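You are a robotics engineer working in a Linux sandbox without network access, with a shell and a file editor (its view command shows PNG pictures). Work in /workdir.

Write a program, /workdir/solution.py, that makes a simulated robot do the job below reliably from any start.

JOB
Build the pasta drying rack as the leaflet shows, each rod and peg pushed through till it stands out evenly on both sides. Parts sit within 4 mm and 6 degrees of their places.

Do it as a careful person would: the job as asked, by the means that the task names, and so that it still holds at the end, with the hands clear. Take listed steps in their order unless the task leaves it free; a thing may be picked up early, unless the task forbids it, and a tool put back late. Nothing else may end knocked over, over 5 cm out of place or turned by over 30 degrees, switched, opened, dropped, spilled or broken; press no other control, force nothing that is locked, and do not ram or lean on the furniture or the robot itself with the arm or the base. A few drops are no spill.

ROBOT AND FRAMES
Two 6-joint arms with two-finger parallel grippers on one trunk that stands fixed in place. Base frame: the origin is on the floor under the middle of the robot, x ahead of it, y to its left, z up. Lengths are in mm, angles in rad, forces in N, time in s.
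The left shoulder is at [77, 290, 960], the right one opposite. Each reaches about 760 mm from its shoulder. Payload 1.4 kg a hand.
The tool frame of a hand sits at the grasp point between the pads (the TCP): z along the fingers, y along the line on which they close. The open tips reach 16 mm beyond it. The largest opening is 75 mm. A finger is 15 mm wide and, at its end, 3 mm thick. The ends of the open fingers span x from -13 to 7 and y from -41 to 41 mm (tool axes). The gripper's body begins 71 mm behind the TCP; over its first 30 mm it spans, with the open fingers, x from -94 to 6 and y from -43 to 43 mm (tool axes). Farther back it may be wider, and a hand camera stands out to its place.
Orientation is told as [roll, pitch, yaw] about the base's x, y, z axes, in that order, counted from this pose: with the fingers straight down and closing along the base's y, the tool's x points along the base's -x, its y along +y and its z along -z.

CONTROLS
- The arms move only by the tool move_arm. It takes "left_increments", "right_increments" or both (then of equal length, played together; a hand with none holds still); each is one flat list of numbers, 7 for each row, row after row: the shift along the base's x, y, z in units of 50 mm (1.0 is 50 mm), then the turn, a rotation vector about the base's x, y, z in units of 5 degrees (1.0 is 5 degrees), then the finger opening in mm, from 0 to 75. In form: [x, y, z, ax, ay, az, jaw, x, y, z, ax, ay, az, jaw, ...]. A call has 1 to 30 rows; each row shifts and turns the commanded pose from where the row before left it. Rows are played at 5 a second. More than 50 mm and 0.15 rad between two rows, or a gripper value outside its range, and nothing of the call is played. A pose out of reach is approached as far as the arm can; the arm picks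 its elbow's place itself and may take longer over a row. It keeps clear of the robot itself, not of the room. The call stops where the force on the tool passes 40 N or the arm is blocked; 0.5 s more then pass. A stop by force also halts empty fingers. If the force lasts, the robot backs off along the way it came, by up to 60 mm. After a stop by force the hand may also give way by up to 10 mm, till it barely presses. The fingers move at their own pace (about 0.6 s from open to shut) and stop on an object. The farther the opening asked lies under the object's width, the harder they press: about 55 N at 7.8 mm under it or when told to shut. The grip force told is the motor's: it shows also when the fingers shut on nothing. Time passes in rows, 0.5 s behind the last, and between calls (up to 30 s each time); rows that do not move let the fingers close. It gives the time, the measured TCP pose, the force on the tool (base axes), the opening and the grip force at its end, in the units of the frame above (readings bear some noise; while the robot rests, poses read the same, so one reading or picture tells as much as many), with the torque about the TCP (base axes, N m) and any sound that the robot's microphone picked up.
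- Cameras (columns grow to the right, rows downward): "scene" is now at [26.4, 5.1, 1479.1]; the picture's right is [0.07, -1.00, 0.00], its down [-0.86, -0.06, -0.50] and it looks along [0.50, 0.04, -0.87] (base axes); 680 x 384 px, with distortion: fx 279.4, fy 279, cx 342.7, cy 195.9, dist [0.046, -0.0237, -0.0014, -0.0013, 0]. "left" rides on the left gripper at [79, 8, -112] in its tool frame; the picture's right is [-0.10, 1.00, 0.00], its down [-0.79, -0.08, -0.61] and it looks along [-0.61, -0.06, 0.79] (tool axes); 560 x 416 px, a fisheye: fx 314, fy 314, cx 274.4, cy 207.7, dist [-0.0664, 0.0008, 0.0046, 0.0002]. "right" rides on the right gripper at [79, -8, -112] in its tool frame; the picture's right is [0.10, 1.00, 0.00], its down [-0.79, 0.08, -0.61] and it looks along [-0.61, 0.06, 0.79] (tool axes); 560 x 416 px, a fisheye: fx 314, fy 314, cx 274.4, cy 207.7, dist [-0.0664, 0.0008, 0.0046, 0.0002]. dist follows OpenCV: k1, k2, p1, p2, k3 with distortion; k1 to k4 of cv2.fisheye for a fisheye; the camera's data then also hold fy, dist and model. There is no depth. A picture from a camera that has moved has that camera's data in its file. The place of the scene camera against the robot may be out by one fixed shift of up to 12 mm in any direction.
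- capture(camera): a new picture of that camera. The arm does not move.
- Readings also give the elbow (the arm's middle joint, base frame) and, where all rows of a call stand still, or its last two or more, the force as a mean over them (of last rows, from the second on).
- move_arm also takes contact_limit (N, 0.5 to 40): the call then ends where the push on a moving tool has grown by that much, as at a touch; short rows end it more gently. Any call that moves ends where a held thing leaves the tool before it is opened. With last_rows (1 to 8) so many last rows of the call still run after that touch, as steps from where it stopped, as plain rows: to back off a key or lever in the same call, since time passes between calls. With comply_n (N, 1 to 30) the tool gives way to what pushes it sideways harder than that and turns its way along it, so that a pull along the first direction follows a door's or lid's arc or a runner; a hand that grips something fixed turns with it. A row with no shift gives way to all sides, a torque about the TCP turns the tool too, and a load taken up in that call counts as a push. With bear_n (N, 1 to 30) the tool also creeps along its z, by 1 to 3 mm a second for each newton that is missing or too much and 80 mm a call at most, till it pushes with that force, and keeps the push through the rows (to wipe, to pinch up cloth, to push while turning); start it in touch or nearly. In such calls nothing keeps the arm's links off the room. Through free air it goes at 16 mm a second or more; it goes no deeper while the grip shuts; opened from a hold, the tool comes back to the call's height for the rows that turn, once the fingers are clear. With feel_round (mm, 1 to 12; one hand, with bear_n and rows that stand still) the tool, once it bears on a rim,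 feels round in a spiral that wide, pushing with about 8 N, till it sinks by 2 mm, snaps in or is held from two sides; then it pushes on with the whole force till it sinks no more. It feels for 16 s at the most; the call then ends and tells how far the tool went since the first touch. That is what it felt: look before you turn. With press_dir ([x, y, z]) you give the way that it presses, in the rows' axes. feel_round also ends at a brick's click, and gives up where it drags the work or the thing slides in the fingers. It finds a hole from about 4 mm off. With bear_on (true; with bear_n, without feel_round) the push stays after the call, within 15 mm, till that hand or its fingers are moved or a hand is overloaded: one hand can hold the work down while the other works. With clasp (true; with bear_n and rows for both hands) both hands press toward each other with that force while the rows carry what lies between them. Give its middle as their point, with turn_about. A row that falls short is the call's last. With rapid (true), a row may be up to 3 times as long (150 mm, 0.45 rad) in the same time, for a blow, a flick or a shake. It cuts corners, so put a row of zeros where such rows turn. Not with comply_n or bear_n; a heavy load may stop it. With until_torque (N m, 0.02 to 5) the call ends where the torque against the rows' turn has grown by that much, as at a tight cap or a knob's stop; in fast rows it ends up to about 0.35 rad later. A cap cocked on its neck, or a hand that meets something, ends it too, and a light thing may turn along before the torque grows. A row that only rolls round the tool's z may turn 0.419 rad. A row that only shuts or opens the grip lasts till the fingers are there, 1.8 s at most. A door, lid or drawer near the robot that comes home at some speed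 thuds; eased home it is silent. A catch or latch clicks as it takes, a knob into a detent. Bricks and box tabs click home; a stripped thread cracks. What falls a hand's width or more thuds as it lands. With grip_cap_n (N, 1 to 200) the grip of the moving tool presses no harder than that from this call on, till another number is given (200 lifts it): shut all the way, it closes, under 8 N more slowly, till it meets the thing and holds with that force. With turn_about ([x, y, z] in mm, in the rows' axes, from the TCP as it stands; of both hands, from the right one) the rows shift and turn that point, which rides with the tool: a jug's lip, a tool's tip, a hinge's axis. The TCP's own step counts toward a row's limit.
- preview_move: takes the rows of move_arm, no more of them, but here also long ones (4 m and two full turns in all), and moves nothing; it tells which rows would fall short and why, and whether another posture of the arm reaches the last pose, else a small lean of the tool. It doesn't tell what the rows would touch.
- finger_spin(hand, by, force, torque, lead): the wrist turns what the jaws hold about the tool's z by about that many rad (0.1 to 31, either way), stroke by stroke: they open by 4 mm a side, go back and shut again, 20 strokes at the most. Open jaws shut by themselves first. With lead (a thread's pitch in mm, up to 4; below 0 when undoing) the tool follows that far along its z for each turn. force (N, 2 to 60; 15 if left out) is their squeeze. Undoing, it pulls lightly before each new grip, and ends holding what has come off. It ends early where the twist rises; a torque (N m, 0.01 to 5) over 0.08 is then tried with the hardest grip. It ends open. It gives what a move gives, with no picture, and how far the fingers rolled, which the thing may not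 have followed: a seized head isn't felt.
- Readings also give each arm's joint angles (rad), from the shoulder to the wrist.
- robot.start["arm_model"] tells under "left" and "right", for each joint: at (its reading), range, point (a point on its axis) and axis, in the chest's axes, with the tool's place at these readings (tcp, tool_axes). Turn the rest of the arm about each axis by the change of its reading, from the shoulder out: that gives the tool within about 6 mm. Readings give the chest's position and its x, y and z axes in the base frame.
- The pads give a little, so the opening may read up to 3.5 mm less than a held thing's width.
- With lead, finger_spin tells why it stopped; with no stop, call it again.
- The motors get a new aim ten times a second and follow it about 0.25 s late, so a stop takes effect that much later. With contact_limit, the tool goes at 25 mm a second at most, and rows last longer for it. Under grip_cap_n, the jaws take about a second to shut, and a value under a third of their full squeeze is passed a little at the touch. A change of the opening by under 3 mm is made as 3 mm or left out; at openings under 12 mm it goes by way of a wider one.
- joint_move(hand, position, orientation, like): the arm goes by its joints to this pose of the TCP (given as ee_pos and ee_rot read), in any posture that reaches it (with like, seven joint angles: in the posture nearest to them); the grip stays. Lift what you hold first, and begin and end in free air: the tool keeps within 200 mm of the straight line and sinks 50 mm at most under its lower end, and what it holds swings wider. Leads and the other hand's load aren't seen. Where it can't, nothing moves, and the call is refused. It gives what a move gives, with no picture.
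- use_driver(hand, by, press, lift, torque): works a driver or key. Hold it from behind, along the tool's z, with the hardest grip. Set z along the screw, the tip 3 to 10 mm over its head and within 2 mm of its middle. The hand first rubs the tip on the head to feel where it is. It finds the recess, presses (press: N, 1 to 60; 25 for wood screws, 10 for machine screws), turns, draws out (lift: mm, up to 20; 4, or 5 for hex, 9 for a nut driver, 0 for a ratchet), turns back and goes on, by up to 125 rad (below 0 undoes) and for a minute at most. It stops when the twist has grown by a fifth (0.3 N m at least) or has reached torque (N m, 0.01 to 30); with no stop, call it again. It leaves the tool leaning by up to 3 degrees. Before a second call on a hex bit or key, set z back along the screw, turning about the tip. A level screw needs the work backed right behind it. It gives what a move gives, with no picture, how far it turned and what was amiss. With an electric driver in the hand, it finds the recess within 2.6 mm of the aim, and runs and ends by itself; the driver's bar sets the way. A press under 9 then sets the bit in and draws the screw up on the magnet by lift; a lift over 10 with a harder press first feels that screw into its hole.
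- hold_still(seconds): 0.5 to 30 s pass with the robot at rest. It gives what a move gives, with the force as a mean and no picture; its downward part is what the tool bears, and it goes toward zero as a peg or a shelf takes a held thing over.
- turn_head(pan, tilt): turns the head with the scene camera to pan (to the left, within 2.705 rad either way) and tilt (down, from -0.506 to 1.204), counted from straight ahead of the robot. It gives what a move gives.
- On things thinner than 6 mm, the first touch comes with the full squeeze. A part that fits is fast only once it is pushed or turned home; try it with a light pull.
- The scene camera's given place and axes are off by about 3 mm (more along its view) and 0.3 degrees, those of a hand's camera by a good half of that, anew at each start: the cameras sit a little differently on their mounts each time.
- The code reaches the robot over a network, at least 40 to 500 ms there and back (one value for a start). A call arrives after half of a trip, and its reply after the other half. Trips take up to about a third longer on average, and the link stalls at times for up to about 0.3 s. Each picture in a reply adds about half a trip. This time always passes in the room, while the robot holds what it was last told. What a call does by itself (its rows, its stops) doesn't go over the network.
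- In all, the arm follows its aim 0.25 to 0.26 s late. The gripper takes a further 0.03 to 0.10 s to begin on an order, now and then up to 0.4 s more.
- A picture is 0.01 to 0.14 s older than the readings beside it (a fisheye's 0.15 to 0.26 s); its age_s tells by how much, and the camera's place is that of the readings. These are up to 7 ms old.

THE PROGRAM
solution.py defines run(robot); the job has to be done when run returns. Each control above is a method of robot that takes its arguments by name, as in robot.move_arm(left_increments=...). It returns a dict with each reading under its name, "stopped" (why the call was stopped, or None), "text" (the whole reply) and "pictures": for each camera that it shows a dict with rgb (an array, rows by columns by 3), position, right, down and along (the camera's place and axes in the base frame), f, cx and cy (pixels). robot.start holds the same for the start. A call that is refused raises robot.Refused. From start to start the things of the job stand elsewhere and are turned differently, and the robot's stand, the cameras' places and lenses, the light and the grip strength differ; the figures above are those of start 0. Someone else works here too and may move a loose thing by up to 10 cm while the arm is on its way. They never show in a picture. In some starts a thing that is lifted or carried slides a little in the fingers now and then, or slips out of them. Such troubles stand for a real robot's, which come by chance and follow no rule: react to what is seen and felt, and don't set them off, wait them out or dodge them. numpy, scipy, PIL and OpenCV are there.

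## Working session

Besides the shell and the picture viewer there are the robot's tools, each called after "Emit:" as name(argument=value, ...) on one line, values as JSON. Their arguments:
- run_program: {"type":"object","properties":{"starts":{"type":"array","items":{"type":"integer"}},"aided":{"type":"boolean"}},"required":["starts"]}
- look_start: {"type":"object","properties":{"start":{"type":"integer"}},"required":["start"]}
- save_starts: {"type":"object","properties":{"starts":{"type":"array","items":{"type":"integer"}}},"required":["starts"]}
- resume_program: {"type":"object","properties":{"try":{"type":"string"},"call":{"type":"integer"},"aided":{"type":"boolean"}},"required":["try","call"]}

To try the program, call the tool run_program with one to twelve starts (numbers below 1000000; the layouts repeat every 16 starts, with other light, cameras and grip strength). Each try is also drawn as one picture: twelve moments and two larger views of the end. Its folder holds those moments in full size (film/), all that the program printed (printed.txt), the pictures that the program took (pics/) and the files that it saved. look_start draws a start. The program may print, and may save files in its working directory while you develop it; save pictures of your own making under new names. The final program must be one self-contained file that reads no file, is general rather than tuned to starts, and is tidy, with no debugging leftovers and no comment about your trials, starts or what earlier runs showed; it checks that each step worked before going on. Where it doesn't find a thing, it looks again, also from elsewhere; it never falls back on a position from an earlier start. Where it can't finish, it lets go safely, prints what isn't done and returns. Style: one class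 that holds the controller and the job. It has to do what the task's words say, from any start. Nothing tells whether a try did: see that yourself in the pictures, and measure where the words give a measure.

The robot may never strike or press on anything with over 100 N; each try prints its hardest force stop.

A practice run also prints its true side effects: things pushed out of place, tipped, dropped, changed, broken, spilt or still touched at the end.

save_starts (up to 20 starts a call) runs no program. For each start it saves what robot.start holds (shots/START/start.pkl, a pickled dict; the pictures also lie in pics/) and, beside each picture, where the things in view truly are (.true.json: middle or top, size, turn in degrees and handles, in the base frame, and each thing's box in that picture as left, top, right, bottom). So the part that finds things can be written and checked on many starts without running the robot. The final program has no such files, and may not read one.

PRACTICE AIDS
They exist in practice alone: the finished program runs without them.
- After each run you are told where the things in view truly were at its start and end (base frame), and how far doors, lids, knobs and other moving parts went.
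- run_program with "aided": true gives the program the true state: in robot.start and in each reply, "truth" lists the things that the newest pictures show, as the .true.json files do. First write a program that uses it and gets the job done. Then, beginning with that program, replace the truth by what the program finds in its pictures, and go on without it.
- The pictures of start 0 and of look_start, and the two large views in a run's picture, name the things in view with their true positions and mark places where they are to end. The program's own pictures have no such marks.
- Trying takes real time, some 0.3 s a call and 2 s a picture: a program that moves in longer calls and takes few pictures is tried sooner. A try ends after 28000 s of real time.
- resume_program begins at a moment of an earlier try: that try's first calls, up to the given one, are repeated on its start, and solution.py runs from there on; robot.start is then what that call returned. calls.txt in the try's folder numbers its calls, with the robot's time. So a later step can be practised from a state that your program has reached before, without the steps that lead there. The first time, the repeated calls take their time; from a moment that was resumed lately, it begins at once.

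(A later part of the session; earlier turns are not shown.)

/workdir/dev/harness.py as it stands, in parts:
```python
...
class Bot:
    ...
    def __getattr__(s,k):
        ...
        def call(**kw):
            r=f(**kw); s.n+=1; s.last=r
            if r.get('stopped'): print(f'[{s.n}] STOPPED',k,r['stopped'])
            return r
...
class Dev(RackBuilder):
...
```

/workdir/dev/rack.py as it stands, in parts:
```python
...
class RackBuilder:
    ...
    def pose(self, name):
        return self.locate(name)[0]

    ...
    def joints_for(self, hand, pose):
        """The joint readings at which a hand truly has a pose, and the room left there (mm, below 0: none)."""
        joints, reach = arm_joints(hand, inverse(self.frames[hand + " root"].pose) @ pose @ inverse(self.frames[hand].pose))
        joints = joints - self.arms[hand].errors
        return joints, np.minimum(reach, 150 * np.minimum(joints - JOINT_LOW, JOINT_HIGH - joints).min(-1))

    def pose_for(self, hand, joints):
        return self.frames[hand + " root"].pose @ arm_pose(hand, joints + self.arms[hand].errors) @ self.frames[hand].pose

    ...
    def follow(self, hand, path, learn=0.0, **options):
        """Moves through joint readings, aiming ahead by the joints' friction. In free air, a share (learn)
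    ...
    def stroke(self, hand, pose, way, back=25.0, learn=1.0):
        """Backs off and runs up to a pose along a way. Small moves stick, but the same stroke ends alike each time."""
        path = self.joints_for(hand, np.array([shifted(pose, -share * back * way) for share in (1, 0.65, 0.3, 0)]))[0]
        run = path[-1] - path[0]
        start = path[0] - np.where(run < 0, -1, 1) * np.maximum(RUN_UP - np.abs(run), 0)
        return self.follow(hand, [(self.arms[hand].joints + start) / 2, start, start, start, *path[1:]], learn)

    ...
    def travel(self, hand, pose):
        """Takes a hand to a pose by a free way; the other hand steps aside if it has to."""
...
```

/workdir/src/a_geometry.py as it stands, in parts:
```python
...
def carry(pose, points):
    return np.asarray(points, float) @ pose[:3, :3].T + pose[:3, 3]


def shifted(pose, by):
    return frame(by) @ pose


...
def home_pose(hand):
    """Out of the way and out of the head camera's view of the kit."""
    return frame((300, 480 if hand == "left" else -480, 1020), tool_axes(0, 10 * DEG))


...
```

```bash
cd /workdir && python - <<'EOF'
h=open('/workdir/dev/harness.py').read()
h=h.replace('''            if r.get('stopped')''','''            odd=[l for l in r.get('text','').split('\\n') if l and not l.startswith(('time_s','left_','right_','chest','head','truth'))]
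            if odd and k!='capture': print(f'[{s.n}] TEXT',' / '.join(odd)[:300])
            if r.get('stopped')''')
open('/workdir/dev/harness.py','w').write(h)
EOF
cat > solution.py <<'EOF'
import sys; sys.path.insert(0,'/workdir/dev')
from harness import *
@guarded
def run(robot):
    c=Dev(Bot(robot)); rng=np.random.default_rng(1); h='right'; a=c.arms[h]; log=[]
    c.travel('left',home_pose('left'))
    np.set_printoptions(precision=1)
    posts=[(np.array([56,25,101,-10,-57,23])*DEG,-EZ),(np.array([37,58,55,-22,-42,-2])*DEG,-EZ),(np.array([20,30,80,15,10,80])*DEG,EY)]
    V={'old':(1,'old',3),'sim1x3':(1,'sim',3),'sim2x3':(2,'sim',3),'sim2x1':(2,'sim',1),'early1x3':(1,'early',3),'early2x3':(2,'early',3),'early2x2':(2,'early',2),'early1x1':(1,'early',1),'early3x2':(3,'early',2)}
    for q0,way in posts:
        c.travel(h,c.pose_for(h,q0))
        for name,(amp,mode,n) in V.items():
            M=[];E=[]; goal=q0+rng.normal(0,.01,6)
            for it in range(7):
                P=c.pose_for(h,goal); run=goal-c.joints_for(h,shifted(P,-25*way))[0]; sg=np.where(run<0,-1,1)
                full=sg*np.maximum(np.abs(run),amp*RUN_UP); weak=np.abs(run)<amp*RUN_UP
                if mode=='old': c.stroke(h,P,way,learn=1 if it<2 else .7)
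                else:
                    path=[goal-full]*3+[goal-full*(1-(k+1)/n)*(~weak if mode=='early' else 1) for k in range(n)]
                    c.follow(h,path,1 if it<2 else .7)
                M.append(a.joints-goal); E.append(carry(c.pose(h),(100,0,100))-carry(P,(100,0,100)))
            M=np.array(M)*1000; E=np.array(E); log.append((q0,name,M,E,run))
            print(name.ljust(9),'rms',np.sqrt((M[2:]**2).mean(0)),'tip',np.sqrt((E[2:]**2).mean(0)),'first',np.linalg.norm(E[:3],axis=1))
        print('run',run*1000)
    pickle.dump(log,open('log.pkl','wb'))
EOF
```

```text
(no output)
```

Emit:
run_program(starts=[0], aided=true)

```text
start 0: the program ran to its end; ended at 438 s after 194 calls; force stops 0; side effects: none; picture: runs/011_start0/film.png
truly, at the start (base frame, mm): rack base middle [559.0, 46.0, 751.0], turned -95.0 degrees; top beam middle [587.0, 208.0, 754.0], turned -92.0 degrees; upright middle [537.0, 305.0, 751.0], turned 6.0 degrees; locking peg middle [613.0, -128.0, 761.0], turned -89.0 degrees; upright middle [534.0, 408.0, 751.0], turned 20.0 degrees; locking peg middle [653.0, -128.0, 761.0], turned -89.0 degrees; drying rod middle [356.0, -257.0, 762.0], turned -93.0 degrees; drying rod middle [394.0, -259.0, 762.0], turned -93.0 degrees; drying rod middle [432.0, -261.0, 762.0], turned -93.0 degrees; drying rod middle [470.0, -263.0, 762.0], turned -93.0 degrees; drying rod middle [508.0, -265.0, 762.0], turned -93.0 degrees; rod rest middle [432.0, -261.0, 751.0], turned -93.0 degrees
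truly, at the end (base frame, mm): rack base middle [559.0, 46.0, 751.0], turned -95.0 degrees; top beam middle [587.0, 208.0, 754.0], turned -92.0 degrees; upright middle [537.0, 305.0, 751.0], turned 6.0 degrees; locking peg middle [613.0, -128.0, 761.0], turned -89.0 degrees; upright middle [534.0, 408.0, 751.0], turned 20.0 degrees; locking peg middle [653.0, -128.0, 761.0], turned -89.0 degrees; drying rod middle [356.0, -257.0, 762.0], turned -93.0 degrees; drying rod middle [394.0, -259.0, 762.0], turned -93.0 degrees; drying rod middle [432.0, -261.0, 762.0], turned -93.0 degrees; drying rod middle [470.0, -263.0, 762.0], turned -93.0 degrees; drying rod middle [508.0, -265.0, 762.0], turned -93.0 degrees; peg rest middle [633.0, -128.0, 750.0], turned -89.0 degrees; leaflet middle [855.0, -62.0, 873.0], turned -83.0 degrees; rod rest middle [432.0, -261.0, 751.0], turned -93.0 degrees

[167] TEXT right joints allow a turn about the tool's z of: [0.524, -3.491]
[168] TEXT right joints allow a turn about the tool's z of: [0.524, -3.491]
[169] TEXT right joints allow a turn about the tool's z of: [0.524, -3.491]
[170] TEXT right joints allow a turn about the tool's z of: [0.524, -3.491]
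[171] TEXT right joints allow a turn about the tool's z of: [0.524, -3.491]
[172] TEXT right joints allow a turn about the tool's z of: [0.524, -3.491]
[173] TEXT right joints allow a turn about the tool's z of: [0.524, -3.491]
early2x3  rms [2.  0.8 5.4 3.9 4.7 3.9] tip [0.8 0.6 1.6] first [1.9 2.9 2.3]
[174] TEXT right joints allow a turn about the tool's z of: [0.524, -3.491]
[175] TEXT right joints allow a turn about the tool's z of: [0.524, -3.491]
[176] TEXT right joints allow a turn about the tool's z of: [0.524, -3.491]
[177] TEXT right joints allow a turn about the tool's z of: [0.524, -3.491]
[178] TEXT right joints allow a turn about the tool's z of: [0.524, -3.491]
[179] TEXT right joints allow a turn about the tool's z of: [0.524, -3.491]
[180] TEXT right joints allow a turn about the tool's z of: [0.524, -3.491]
early2x2  rms [ 1.1  5.4 10.8  7.7  3.8  1.4] tip [1.5 0.4 1. ] first [5.9 2.3 1.9]
[181] TEXT right joints allow a turn about the tool's z of: [0.524, -3.491]
[182] TEXT right joints allow a turn about the tool's z of: [0.524, -3.491]
[183] TEXT right joints allow a turn about the tool's z of: [0.524, -3.491]
[184] TEXT right joints allow a turn about the tool's z of: [0.524, -3.491]
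[185] TEXT right joints allow a turn about the tool's z of: [0.524, -3.491]
[186] TEXT right joints allow a turn about the tool's z of: [0.524, -3.491]
[187] TEXT right joints allow a turn about the tool's z of: [0.524, -3.491]
early1x1  rms [1.  1.7 6.4 3.3 1.8 2.5] tip [1.1 1.  1.8] first [2.6 1.2 0.5]
[188] TEXT right joints allow a turn about the tool's z of: [0.524, -3.491]
[189] TEXT right joints allow a turn about the tool's z of: [0.524, -3.491]
[190] TEXT right joints allow a turn about the tool's z of: [0.524, -3.491]
[191] TEXT right joints allow a turn about the tool's z of: [0.524, -3.491]
[192] TEXT right joints allow a turn about the tool's z of: [0.524, -3.491]
[193] TEXT right joints allow a turn about the tool's z of: [0.524, -3.491]
[194] TEXT right joints allow a turn about the tool's z of: [0.524, -3.491]
early3x2  rms [1.4 2.  3.2 1.7 3.  1.8] tip [0.8 0.4 1.4] first [1.3 2.  1.5]
run [ 51.6  30.7 -45.    8.3 -42.8  29.5]
real 106 s
```

```bash
cd /workdir && ls && grep -v TEXT runs/011_start0/printed.txt | cut -c1-220 | head -80; wc -l src/*.py dev/harness.py
```

```text
dev
pics
runs
shots
solution.py
src
start0
old       rms [ 1.7  2.2  7.1 12.5  3.6  5.5] tip [0.8 1.1 0.4] first [0.5 1.1 2.2]
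sim1x3    rms [0.8 2.3 3.9 8.7 4.4 3.8] tip [0.8 0.4 0.5] first [0.5 1.5 0.8]
sim2x3    rms [1.4 0.4 3.5 7.4 3.5 6. ] tip [0.5 0.9 0.3] first [1.8 2.  0.5]
sim2x1    rms [ 1.6  3.5  5.3 11.1  3.3  6.5] tip [1.1 0.7 1.6] first [5.9 2.2 0.6]
early1x3  rms [1.3 3.3 4.5 7.4 2.6 3.8] tip [0.7 0.9 0.6] first [5.3 1.4 1.2]
early2x3  rms [ 1.   1.6  7.5 12.9  1.7  4.7] tip [0.6 1.2 0.8] first [1.5 1.  1.1]
early2x2  rms [ 1.1  3.9  4.6 10.4  2.9  6.1] tip [0.6 0.3 1.2] first [2.7 2.9 0.8]
early1x1  rms [1.1 2.7 4.8 5.3 2.1 3.2] tip [0.8 1.2 2.1] first [4.  1.1 2. ]
early3x2  rms [0.9 2.5 4.4 4.2 1.2 1.9] tip [0.9 0.2 1.4] first [1.6 1.5 1.4]
run [  0.   33.   57.4 -90.4  -0.    0. ]
old       rms [0.4 1.9 4.2 1.6 2.6 3.6] tip [0.6 1.1 1.2] first [3.7 1.7 1.2]
sim1x3    rms [0.8 3.6 7.  3.4 0.7 3.7] tip [1.1 0.2 2.3] first [3.3 2.7 1.8]
sim2x3    rms [1.3 4.9 5.6 7.2 4.2 3.7] tip [0.8 0.7 2.1] first [1.6 3.8 4. ]
sim2x1    rms [1.5 4.4 7.4 7.2 2.1 3.7] tip [1.2 1.3 3.6] first [8.5 6.1 2.2]
early1x3  rms [0.9 1.7 5.5 4.3 1.4 2.5] tip [0.5 0.6 1.7] first [4.2 2.8 3.2]
early2x3  rms [1.2 2.8 5.8 7.3 1.6 4.2] tip [0.4 0.3 2.2] first [3.  1.3 1.9]
early2x2  rms [2.1 4.  5.3 3.6 3.  2.4] tip [0.7 0.8 2. ] first [2.3 1.3 1.7]
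early1x1  rms [ 0.4  4.2  7.9 10.7  1.7  3.1] tip [0.6 0.7 1.9] first [2.5 4.5 2.1]
early3x2  rms [ 1.7  5.5 10.6  6.4  1.8  2.8] tip [1.1 1.2 3.1] first [5.1 0.6 4.2]
run [  0.   20.4  61.5 -81.9  -0.    0. ]
old       rms [1.  2.8 5.4 2.9 2.6 2.5] tip [1.1 0.5 0.6] first [0.7 0.7 0.8]
sim1x3    rms [1.6 2.1 2.8 6.4 3.9 1.8] tip [0.6 0.4 2.1] first [2.3 1.  1.5]
sim2x3    rms [1.1 1.7 2.3 3.8 3.2 3.4] tip [0.9 0.4 1.8] first [1.3 1.4 1.8]
sim2x1    rms [1.5 3.7 3.3 5.5 4.4 1.6] tip [0.6 0.6 2.2] first [4.7 2.  1.4]
early1x3  rms [1.5 3.1 6.7 9.3 4.8 1.7] tip [1.1 0.5 1.4] first [2.4 1.2 2.9]
early2x3  rms [2.  0.8 5.4 3.9 4.7 3.9] tip [0.8 0.6 1.6] first [1.9 2.9 2.3]
early2x2  rms [ 1.1  5.4 10.8  7.7  3.8  1.4] tip [1.5 0.4 1. ] first [5.9 2.3 1.9]
early1x1  rms [1.  1.7 6.4 3.3 1.8 2.5] tip [1.1 1.  1.8] first [2.6 1.2 0.5]
early3x2  rms [1.4 2.  3.2 1.7 3.  1.8] tip [0.8 0.4 1.4] first [1.3 2.  1.5]
run [ 51.6  30.7 -45.    8.3 -42.8  29.5]
real 106 s
  443 src/a_geometry.py
   55 src/b_head.py
  278 src/c_filter.py
  104 src/d_search.py
   74 src/d_seeing.py
  170 src/e_motion.py
  168 src/f_holding.py
   51 src/g_fitting.py
   13 src/h_job.py
   59 dev/harness.py
 1415 total
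```

```bash
cd /workdir; cat solution.py
```

```text
import sys; sys.path.insert(0,'/workdir/dev')
from harness import *
@guarded
def run(robot):
    c=Dev(Bot(robot)); rng=np.random.default_rng(1); h='right'; a=c.arms[h]; log=[]
    c.travel('left',home_pose('left'))
    np.set_printoptions(precision=1)
    posts=[(np.array([56,25,101,-10,-57,23])*DEG,-EZ),(np.array([37,58,55,-22,-42,-2])*DEG,-EZ),(np.array([20,30,80,15,10,80])*DEG,EY)]
    V={'old':(1,'old',3),'sim1x3':(1,'sim',3),'sim2x3':(2,'sim',3),'sim2x1':(2,'sim',1),'early1x3':(1,'early',3),'early2x3':(2,'early',3),'early2x2':(2,'early',2),'early1x1':(1,'early',1),'early3x2':(3,'early',2)}
    for q0,way in posts:
        c.travel(h,c.pose_for(h,q0))
        for name,(amp,mode,n) in V.items():
            M=[];E=[]; goal=q0+rng.normal(0,.01,6)
            for it in range(7):
                P=c.pose_for(h,goal); run=goal-c.joints_for(h,shifted(P,-25*way))[0]; sg=np.where(run<0,-1,1)
                full=sg*np.maximum(np.abs(run),amp*RUN_UP); weak=np.abs(run)<amp*RUN_UP
                if mode=='old': c.stroke(h,P,way,learn=1 if it<2 else .7)
                else:
                    path=[goal-full]*3+[goal-full*(1-(k+1)/n)*(~weak if mode=='early' else 1) for k in range(n)]
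                    c.follow(h,path,1 if it<2 else .7)
                M.append(a.joints-goal); E.append(carry(c.pose(h),(100,0,100))-carry(P,(100,0,100)))
            M=np.array(M)*1000; E=np.array(E); log.append((q0,name,M,E,run))
            print(name.ljust(9),'rms',np.sqrt((M[2:]**2).mean(0)),'tip',np.sqrt((E[2:]**2).mean(0)),'first',np.linalg.norm(E[:3],axis=1))
        print('run',run*1000)
    pickle.dump(log,open('log.pkl','wb'))
```

```bash
cd /workdir && cat src/a_geometry.py
```

```text
"""Builds the pasta drying rack: two uprights, the top beam, two locking pegs, five rods.

The arms' own readings are far coarser than the fits, so one Kalman filter holds the poses of
all parts and the errors of arms and cameras. It is fed with the parts' edges in the pictures
of all three cameras, and every fit is aimed, made and checked through it.
Lengths are in mm, angles in rad unless a name or a comment says degrees.
"""
from itertools import product
from types import SimpleNamespace

import cv2
import numpy as np
from scipy.ndimage import binary_opening, gaussian_filter1d
from scipy.sparse.csgraph import dijkstra
from scipy.spatial import ConvexHull
from scipy.spatial.distance import cdist
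from scipy.spatial.transform import Rotation

HANDS = ("left", "right")
OTHER = {"left": "right", "right": "left"}
EX, EY, EZ = np.eye(3)
DEG = np.pi / 180

# The kit. All parts have the axes of the finished rack: x along the beam, y along the rods, z up.
TABLE_Z = 740.0  # first guess, refined by the filter
WORK_AREA = ((130.0, -720.0), (900.0, 720.0))
KIT = {"base": 1, "beam": 1, "upright": 2, "rod": 5, "peg": 2}
NAMES = [kind if count == 1 else f"{kind} {k}" for kind, count in KIT.items() for k in range(count)]
MORTISE_X = 112.0
ROD_PITCH = 38.0
FOOT_Z, SHOULDER_Z, PEG_HOLE_Z, TOP_Z = -101.0, 69.0, 103.6, 122.0  # on an upright
UPRIGHT_Z, BEAM_Z = 112.0, 195.0  # their middles over the base's middle
ROUND = {"rod": (6.0, 130.0), "peg": (5.0, 35.0)}  # radius, half length

# The arm. Joints: heading, shoulder, elbow, wrist pitch, wrist side, roll.
JOINT_LOW = np.array([-2.5, -1.536, 0.035, -1.536, -1.536, -2.059])
JOINT_HIGH = np.array([2.5, 2.059, 3.054, 1.536, 1.536, 2.059])
JOINT_LEVER = np.array([550.0, 550, 450, 280, 220, 160])  # about how far the hand goes for each rad
UPPER_ARM, FOREARM, WRIST = 264.0, np.array([245.0, 0, 60]), 74.0
WRIST_TO_TCP = np.array([166.3, 0, -44.0])
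TOOL_ON_WRIST = np.array([[0, 0, 1.0], [0, 1, 0], [-1, 0, 0]])
FINGERS_DOWN = np.diag([-1.0, 1, -1])


def unit(v):
    v = np.asarray(v, float)
    return v / np.maximum(np.linalg.norm(v, axis=-1, keepdims=True), 1e-12)


def turn(vector):
    """The rotation matrix of a rotation vector."""
    return cv2.Rodrigues(np.asarray(vector, float))[0]


def turn_of(matrix):
    """The rotation vector of a rotation matrix or a pose."""
    return Rotation.from_matrix(matrix[:3, :3]).as_rotvec()


def frame(at=(0, 0, 0), axes=None):
    pose = np.eye(4)
    pose[:3, 3] = at
    if axes is not None:
        pose[:3, :3] = axes
    return pose


def inverse(pose):
    return frame(-pose[:3, :3].T @ pose[:3, 3], pose[:3, :3].T)


def carry(pose, points):
    return np.asarray(points, float) @ pose[:3, :3].T + pose[:3, 3]


def shifted(pose, by):
    return frame(by) @ pose


def nudge(step):
    """The pose of a small shift and turn, given as six numbers."""
    return frame(step[:3], turn(step[3:]))


def offset(pose):
    return np.r_[pose[:3, 3], turn_of(pose)]


def blend(start, end, share):
    """The pose at a share of the straight way between two poses."""
    rotation = turn(share * turn_of(end[:3, :3] @ start[:3, :3].T)) @ start[:3, :3]
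    return frame(start[:3, 3] + share * (end[:3, 3] - start[:3, 3]), rotation)


def adjoint(pose):
    """Maps a small motion in a pose's own axes to the same motion in its parent's."""
    matrix = np.zeros((6, 6))
    matrix[:3, :3] = matrix[3:, 3:] = pose[:3, :3]
    matrix[:3, 3:] = np.cross(pose[:3, 3], pose[:3, :3].T).T
    return matrix


def tool_axes(heading, lean, roll=0.0):
    """Fingers down, leaned toward a heading, and rolled about themselves."""
    return turn(EZ * heading) @ turn(-EY * lean) @ turn(EZ * roll) @ FINGERS_DOWN


def arm_root(hand):
    return np.array([60.0, 300.0 if hand == "left" else -300.0, 960.0])


def arm_chain(hand, joints):
    """The tool's pose, and a point and the axis of each joint."""
    axes = (EZ, EY, EY, EY, EZ, EX)
    links = (20 * EX, UPPER_ARM * EZ, FOREARM, WRIST * EX, 0 * EX, WRIST_TO_TCP)
    angles = joints - np.array([0, 0, np.pi / 2, 0, 0, 0])
    rotation, point, points, directions = np.eye(3), arm_root(hand), [], []
    for axis, link, angle in zip(axes, links, angles):
        points.append(point)
        directions.append(rotation @ axis)
        rotation = rotation @ turn(axis * angle)
        point = point + rotation @ link
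    return frame(point, rotation @ TOOL_ON_WRIST), np.array(points), np.array(directions)


def arm_pose(hand, joints):
    return arm_chain(hand, joints)[0]


def link_centres(hand, joints):
    """Centres of balls that fill the arm from the shoulder to the wrist."""
    points = arm_chain(hand, joints)[1]
    return np.vstack([np.linspace(points[i], points[i + 1], count) for i, count in ((1, 6), (2, 7), (3, 3))])


def arm_joints(hand, pose):
    """Joint angles for a pose or a stack of poses, and by how much the arm could reach farther."""
    rotation = pose[..., :3, :3] @ TOOL_ON_WRIST.T
    x, y, z = np.moveaxis(pose[..., :3, 3] - rotation @ WRIST_TO_TCP - arm_root(hand), -1, 0)
    heading = np.arctan2(y, x)
    cos, sin = np.cos(heading)[..., None], np.sin(heading)[..., None]
    ahead, aside = cos * rotation[..., 0, :] + sin * rotation[..., 1, :], cos * rotation[..., 1, :] - sin * rotation[..., 0, :]
    pitch = np.arctan2(-rotation[..., 2, 0], ahead[..., 0])
    out, up = np.hypot(x, y) - 20 - WRIST * np.cos(pitch), z + WRIST * np.sin(pitch)
    a, b, span = UPPER_ARM, np.linalg.norm(FOREARM), np.hypot(out, up)
    shoulder = np.arctan2(out, up) - np.arccos(np.clip((a * a + span * span - b * b) / (2 * a * span), -1, 1))
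    elbow = np.arccos(np.clip((span * span - a * a - b * b) / (2 * a * b), -1, 1)) + np.arctan2(FOREARM[2], FOREARM[0])
    bend = (pitch - shoulder - elbow + 1.5 * np.pi) % (2 * np.pi) - np.pi
    side, roll = np.arcsin(np.clip(aside[..., 0], -1, 1)), np.arctan2(-aside[..., 2], aside[..., 1])
    return np.stack([heading, shoulder, elbow, bend, side, roll], -1), a + b - span


def camera_pose(picture):
    u, _, v = np.linalg.svd(np.array([picture["right"], picture["down"], picture["along"]], float).T)
    return frame(picture["position"], u @ v)


def project(picture, points):
    """Pixels of points given in the camera's axes."""
    x, y, z = np.moveaxis(points, -1, 0)
    k = picture["dist"]
    if picture["model"] == "fisheye":
        radius = np.maximum(np.hypot(x, y), 1e-9)
        angle = np.arctan2(radius, z)
        s = np.minimum(angle * angle, 1.5)
        scale = angle * (1 + s * (k[0] + s * (k[1] + s * (k[2] + s * k[3])))) / radius
        u, v = x * scale, y * scale
    else:
        a, b = x / np.maximum(z, 1), y / np.maximum(z, 1)
        s = np.minimum(a * a + b * b, 2.5)
        scale = 1 + s * (k[0] + s * (k[1] + s * k[4]))
        u = a * scale + 2 * k[2] * a * b + k[3] * (s + 2 * a * a)
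        v = b * scale + k[2] * (s + 2 * b * b) + 2 * k[3] * a * b
    return np.stack([picture["f"] * u + picture["cx"], picture["fy"] * v + picture["cy"]], -1)


def in_view(picture, pixels, border=6):
    height, width = picture["rgb"].shape[:2]
    u, v = pixels[..., 0], pixels[..., 1]
    inside = (u > border) & (v > border) & (u < width - 1 - border) & (v < height - 1 - border)
    if picture["model"] == "fisheye":
        inside &= np.hypot(u - picture["cx"], v - picture["cy"]) < 305 - border
    return inside


def colours_at(image, pixels):
    pixels = pixels.astype(np.float32)
    return cv2.remap(image, pixels[..., 0], pixels[..., 1], cv2.INTER_LINEAR, borderMode=cv2.BORDER_REPLICATE)


def warmth(colours):
    """Above 0.1 on wood, about 0 on the robot, below 0 on the table."""
    return (colours[..., 0] - colours[..., 2]) / (colours[..., 0] + colours[..., 2] + 20)


def solid(points):
    """The planes of the convex hull of points; inside, all give values below 0."""
    return np.unique(ConvexHull(np.array(points, float)).equations.round(6), axis=0)


def corners(low, high):
    return np.array(list(product(*zip(low, high))), float)


def moved_solid(pose, planes):
    normals = planes[:, :3] @ pose[:3, :3].T
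    return np.c_[normals, planes[:, 3] - normals @ pose[:3, 3]]


def hides(planes, eye, points, margin):
    """Whether a solid, grown by a margin, lies between the eye and each point."""
    start = planes[:, :3] @ eye + planes[:, 3] - margin
    rate = (points - eye) @ planes[:, :3].T
    rate[np.abs(rate) < 1e-9] = 1e-9
    share = -start / rate
    enter, leave = np.where(rate < 0, share, 0).max(1), np.where(rate > 0, share, 1).min(1)
    return enter < np.minimum(leave, 1)


def straight_edge(start, end, face, other, kind="box", step=4.0):
    """Samples of an edge, a row each: point, direction, both faces' normals, length, kind."""
    start, end = np.array(start, float), np.array(end, float)
    length = np.linalg.norm(end - start)
    count = max(2, int(round((length - 2) / step)))
    shares = (1 + (np.arange(count) + 0.5) * (length - 2) / count) / length
    code = ("box", "rim", "outline").index(kind)
    return [np.r_[start + s * (end - start), unit(end - start), face, other, length / count, code] for s in shares]


def box_edges(low, high, keep=lambda point: True):
    rows, bounds = [], np.array([low, high], float)
    for axis, i, j in product(range(3), (0, 1), (0, 1)):
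        u, v = (axis + 1) % 3, (axis + 2) % 3
        ends = bounds.copy()
        ends[:, u], ends[:, v] = bounds[i, u], bounds[j, v]
        rows += straight_edge(*ends, np.eye(3)[u] * (2 * i - 1), np.eye(3)[v] * (2 * j - 1))
    return [row for row in rows if keep(row[:3])]


def mortise_edges(half_height):
    rows = []
    for x, side, wall in product((-MORTISE_X, MORTISE_X), (-1, 1), (EX, EY, -EX, -EY)):
        middle, along = np.array([x, 0, side * half_height]) + 11.3 * wall, 11.3 * np.cross(EZ, wall)
        rows += straight_edge(middle - along, middle + along, side * EZ, -wall, "rim", 2.5)
    return rows


def ring_edges(middle, radius, face, other, code):
    """Samples of a circle about y; face and other give the normals as (radial, axial)."""
    rows = []
    for angle in np.arange(16) * np.pi / 8:
        out = np.array([np.cos(angle), 0, np.sin(angle)])
        normals = [unit(n[0] * out + n[1] * EY) for n in (face, other)]
        rows.append(np.r_[middle + radius * out, np.cross(EY, out), *normals, radius * np.pi / 8, code])
    return rows


def make_shape(boxes, edges=(), solids=None):
    """A shape: its edges, its convex solids, and points all over its surface with their normals."""
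    skin = []
    for (low, high), axis, side in product(boxes, range(3), (0, 1)):
        ticks = [np.linspace(a, b, int((b - a) // 9) + 2) for a, b in zip(low, high)]
        ticks[axis] = [(low, high)[side][axis]]
        skin += [np.r_[point, np.eye(3)[axis] * (2 * side - 1)] for point in product(*ticks)]
    skin = np.array(skin)
    return SimpleNamespace(edges=np.array(edges).reshape(-1, 14), skin=skin[:, :3], normals=skin[:, 3:],
                           solids=solids or [solid(corners(*box)) for box in boxes],
                           radius=np.linalg.norm(skin[:, :3], axis=1).max())


def round_shape(radius, half):
    edges = []
    for side in (-1, 1):
        edges += ring_edges(EY * side * (half - 1.5), radius, (1, 0), (1, side), 2)
        edges += ring_edges(EY * side * half, radius - 1.5, (0, side), (1, side), 2)
    prism = [(radius * np.cos(a), y, radius * np.sin(a)) for a in np.arange(12) * np.pi / 6 for y in (-half, half)]
    inner = radius * 0.75
    return make_shape([((-inner, -half, -inner), (inner, half, inner))], edges, [solid(prism)])


def rest_shape(half_x, half_y, rail_y, height):
    """A plate with two rails."""
    rails = [((-half_x, y - 4, -3), (half_x, y + 4, height - 3)) for y in (-rail_y, rail_y)]
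    return make_shape([((-half_x, -half_y, -3), (half_x, half_y, 3))] + rails)


def kit_shapes():
    base, beam = ((-140, -75, -11), (140, 75, 11)), ((-135, -20, -14), (135, 20, 14))
    body, tenons = ((-18, -11, FOOT_Z), (18, 11, SHOULDER_Z)), ((-11, -11, -TOP_Z), (11, 11, TOP_Z))
    beam_edges = box_edges(*beam) + mortise_edges(14)
    upright_edges = box_edges(*body, keep=lambda p: abs(p[0]) > 11.5)
    upright_edges += box_edges(*tenons, keep=lambda p: p[2] > SHOULDER_Z + 1 or -TOP_Z + 3 < p[2] < FOOT_Z - 1)
    for out in (EX, EY, -EX, -EY):
        along, chamfer = np.cross(EZ, out), unit(out - EZ)
        for reach, z, face in ((9, -TOP_Z, -EZ), (11, 2 - TOP_Z, out)):
            middle = reach * out + z * EZ
            upright_edges += straight_edge(middle - reach * along, middle + reach * along, face, chamfer, "outline", 3)
    for side in (-1, 1):
        upright_edges += ring_edges(np.array([0, 11 * side, PEG_HOLE_Z]), 5.3, (0, side), (-1, 0), 1)
        for hole in range(-2, 3):
            beam_edges += ring_edges(np.array([hole * ROD_PITCH, 20 * side, 0]), 6.3, (0, side), (-1, 0), 1)
    return {
        "base": make_shape([base], box_edges(*base) + mortise_edges(11)),
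        "beam": make_shape([beam], beam_edges),
        "upright": make_shape([body, tenons], upright_edges),
        "rod": round_shape(*ROUND["rod"]),
        "peg": round_shape(*ROUND["peg"]),
        "rod rest": rest_shape(95, 82, 78, 22),
        "peg rest": rest_shape(40, 34, 22, 21),
    }


def finger_corners(side):
    outline = [(7, 0, 16), (7, 3, 16), (-8, 0, 16), (-8, 3, 16), (7, 0, -71), (7, 24, -71), (7, 24, -52),
               (-72, 0, -71), (-72, 22, -71)]
    return np.array(outline, float) * (1, side, 1)


def finger_skin(side):
    ends = finger_corners(side)
    return np.vstack([np.linspace(ends[a], ends[b], 10) for a, b in ((0, 4), (1, 6), (2, 7), (3, 8))])


def depth_in(kind, points):
    """How far points lie outside a shape (below 0: inside)."""
    return np.min([(points @ planes[:, :3].T + planes[:, 3]).max(-1) for planes in SHAPES[kind].solids], 0)


def top_view(picture, view, height, cell, low, high):
    """A picture laid out on a level plane: the cells' places, and their colours (0 where it shows nothing)."""
    x, y = np.meshgrid(np.arange(low[0], high[0], cell), np.arange(low[1], high[1], cell), indexing="ij")
    places = np.stack([x, y, np.full_like(x, height)], -1)
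    local = carry(inverse(view), places)
    pixels = project(picture, local)
    shown = in_view(picture, pixels, 1) & (local[..., 2] > 0)
    return places, colours_at(picture["rgb"].astype(np.float32), pixels) * shown[..., None]


def largest_patch(mask):
    count, labels, stats, _ = cv2.connectedComponentsWithStats(mask.astype(np.uint8))
    return labels == 1 + stats[1:, cv2.CC_STAT_AREA].argmax() if count > 1 else mask


def outline_filled(mask):
    filled = np.zeros(mask.shape, np.uint8)
    if mask.any():
        cv2.fillConvexPoly(filled, cv2.convexHull(cv2.findNonZero(mask.astype(np.uint8))), 1)
    return filled > 0


def table_and_leaflet(colours):
    """Which cells of a top view show the table with what lies on it, and which the leaflet."""
    blue = (warmth(colours) < -0.05) & (colours[..., 2] > 55)
    table = outline_filled(binary_opening(blue, iterations=5))
    level = np.median(colours[blue & table, 2]) if table.any() else 255
    leaflet = outline_filled(largest_patch(binary_opening(table & (colours.min(-1) > 1.05 * level), iterations=2)))
    return table & ~leaflet, leaflet


def likeness(kind, lie, colours, table):
    """From 0 to 1, how much each colour of a top view is like that of a part's lit top."""
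    red, green, blue = np.moveaxis(colours, -1, 0)
    wooden = np.clip(warmth(colours) * 8, 0, 1) * table
    if kind == "rod":
        return wooden * np.clip(2 * (green / np.median(green[table]) - 1), 0, 1)
    if kind == "peg" and lie == 0:
        hue = (green - blue) / np.maximum(red - blue, 10)
        return wooden * np.clip(5 * (np.percentile(hue[wooden >= wooden.max()], 70) - hue), 0, 1)
    if kind.startswith("peg"):
        return wooden
    return wooden * np.clip(3.3 * (red / np.percentile(red[wooden >= wooden.max()], 60) - 0.6), 0, 1)


def stencil(kind, axes, cell):
    """Weights that give 1 on the top view of a part and 0 on anything even."""
    ticks = np.arange(-int(SHAPES[kind].radius / cell) - 6, int(SHAPES[kind].radius / cell) + 7) * cell
    points = np.stack(np.meshgrid(ticks, ticks, [0.0], indexing="ij"), -1)[:, :, 0] @ axes
    depth = depth_in(kind, points)
    from_hole = np.min([np.abs(points - middle).max(-1) - radius for middle, axis, radius in HOLES.get(kind, ())
                        if abs(axes[2] @ axis) > 0.5] + [np.full(depth.shape, 99)], 0)
    inside, around = (depth < -0.7) & (from_hole > 1), (depth > 1) & (depth < 9)
    weights = inside / inside.sum() - around / around.sum()
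    if (from_hole < 0).any():
        hole, rim = from_hole < 0, inside & (from_hole < 10)
        weights = 0.75 * weights + 0.25 * (rim / rim.sum() - hole / hole.sum())
    return weights.astype(np.float32)


def grips(kind):
    """Ways to hold a part, but for its symmetries: the tool's pose in its axes, the width gripped, a rating."""
    if kind == "upright":
        sides = [(EX, -EY, EZ, 36, (7, 16)), (EY, -EX, EZ, 22, (14, 22))]
        angles, places = range(-60, 61, 15), (-65, -35, -5, 25, 50)
    elif kind == "beam":
        sides, angles, places = [(EY, -EZ, EX, 40, (9,))], range(0, 61, 10), range(-75, 76, 25)
    elif kind == "rod":
        sides, angles, places = [(EX, -EZ, EY, 12, (9,))], range(-45, 46, 15), (-55, -105)
    else:
        sides, angles, places = [(EX, -EZ, EY, 10, (8,))], range(-45, 46, 15), (-4,)
    found = []
    for (close, into, along, width, depths), angle, place, flip in product(sides, angles, places, (1, -1)):
        cos, sin = np.cos(angle * DEG), np.sin(angle * DEG)
        toward = cos * into + sin * along
        for depth in depths:
            at = place * along + ((depth - 8 * abs(sin)) / cos - 16) * toward
            axes = np.c_[np.cross(flip * close, toward), flip * close, toward]
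            rating = depth / 4 - abs(place) / (10 if kind == "beam" else 25) - (angle / 30) ** 2
            found.append(SimpleNamespace(pose=frame(at, axes), width=width, rating=rating))
    return found


def symmetries(kind):
    rolls = np.arange(0, 360, 10) * DEG if kind in ROUND else [0]
    return np.array([frame(axes=turn(EZ * half) @ turn(EY * roll)) for half in (0, np.pi) for roll in rolls])


def home_pose(hand):
    """Out of the way and out of the head camera's view of the kit."""
    return frame((300, 480 if hand == "left" else -480, 1020), tool_axes(0, 10 * DEG))


SHAPES = kit_shapes()
MORTISES = [(EX * x, EZ, 10) for x in (-MORTISE_X, MORTISE_X)]
HOLES = {"base": MORTISES, "upright": [(EZ * PEG_HOLE_Z, EY, 4.5)],
         "beam": MORTISES + [(EX * ROD_PITCH * k, EY, 5) for k in range(-2, 3)]}
# How each part can lie, the usual way first: its axes, and the heights of its middle and its top over the table.
LIES = {
    "base": [(np.eye(3), 11, 22)],
    "beam": [(np.eye(3), 14, 28), (turn(EX * np.pi / 2), 20, 40)],
    "upright": [(np.c_[EY, EZ, EX], 11, 22), (np.c_[EZ, -EY, EX], 18, 36)],
    "rod": [(np.eye(3), 22, 22), (np.eye(3), 6, 6)],
    "peg": [(np.eye(3), 21, 21), (np.eye(3), 5, 5)],
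    "peg rest": [(np.eye(3), 3, 10)],
}
FINGERS = {side: solid(finger_corners(side)) for side in (-1, 1)}
PALM = make_shape((
    ((-94, -44, -92), (7, 44, -63)),  # the plate that the fingers run on
    ((-76, -32, -200), (-12, 32, -92)),  # the motors
    ((-12, -14, -130), (70, 14, -108)),  # the camera's stalk
))
CAMERA_BOX = make_shape([((-16, -16, -28), (16, 16, 2))])  # in the camera's axes
LINK_RADIUS = 45.0
PLATFORM = make_shape([((150, -420, 860), (190, 420, 900))]).skin[::5]  # the front edge of the robot's stand
```

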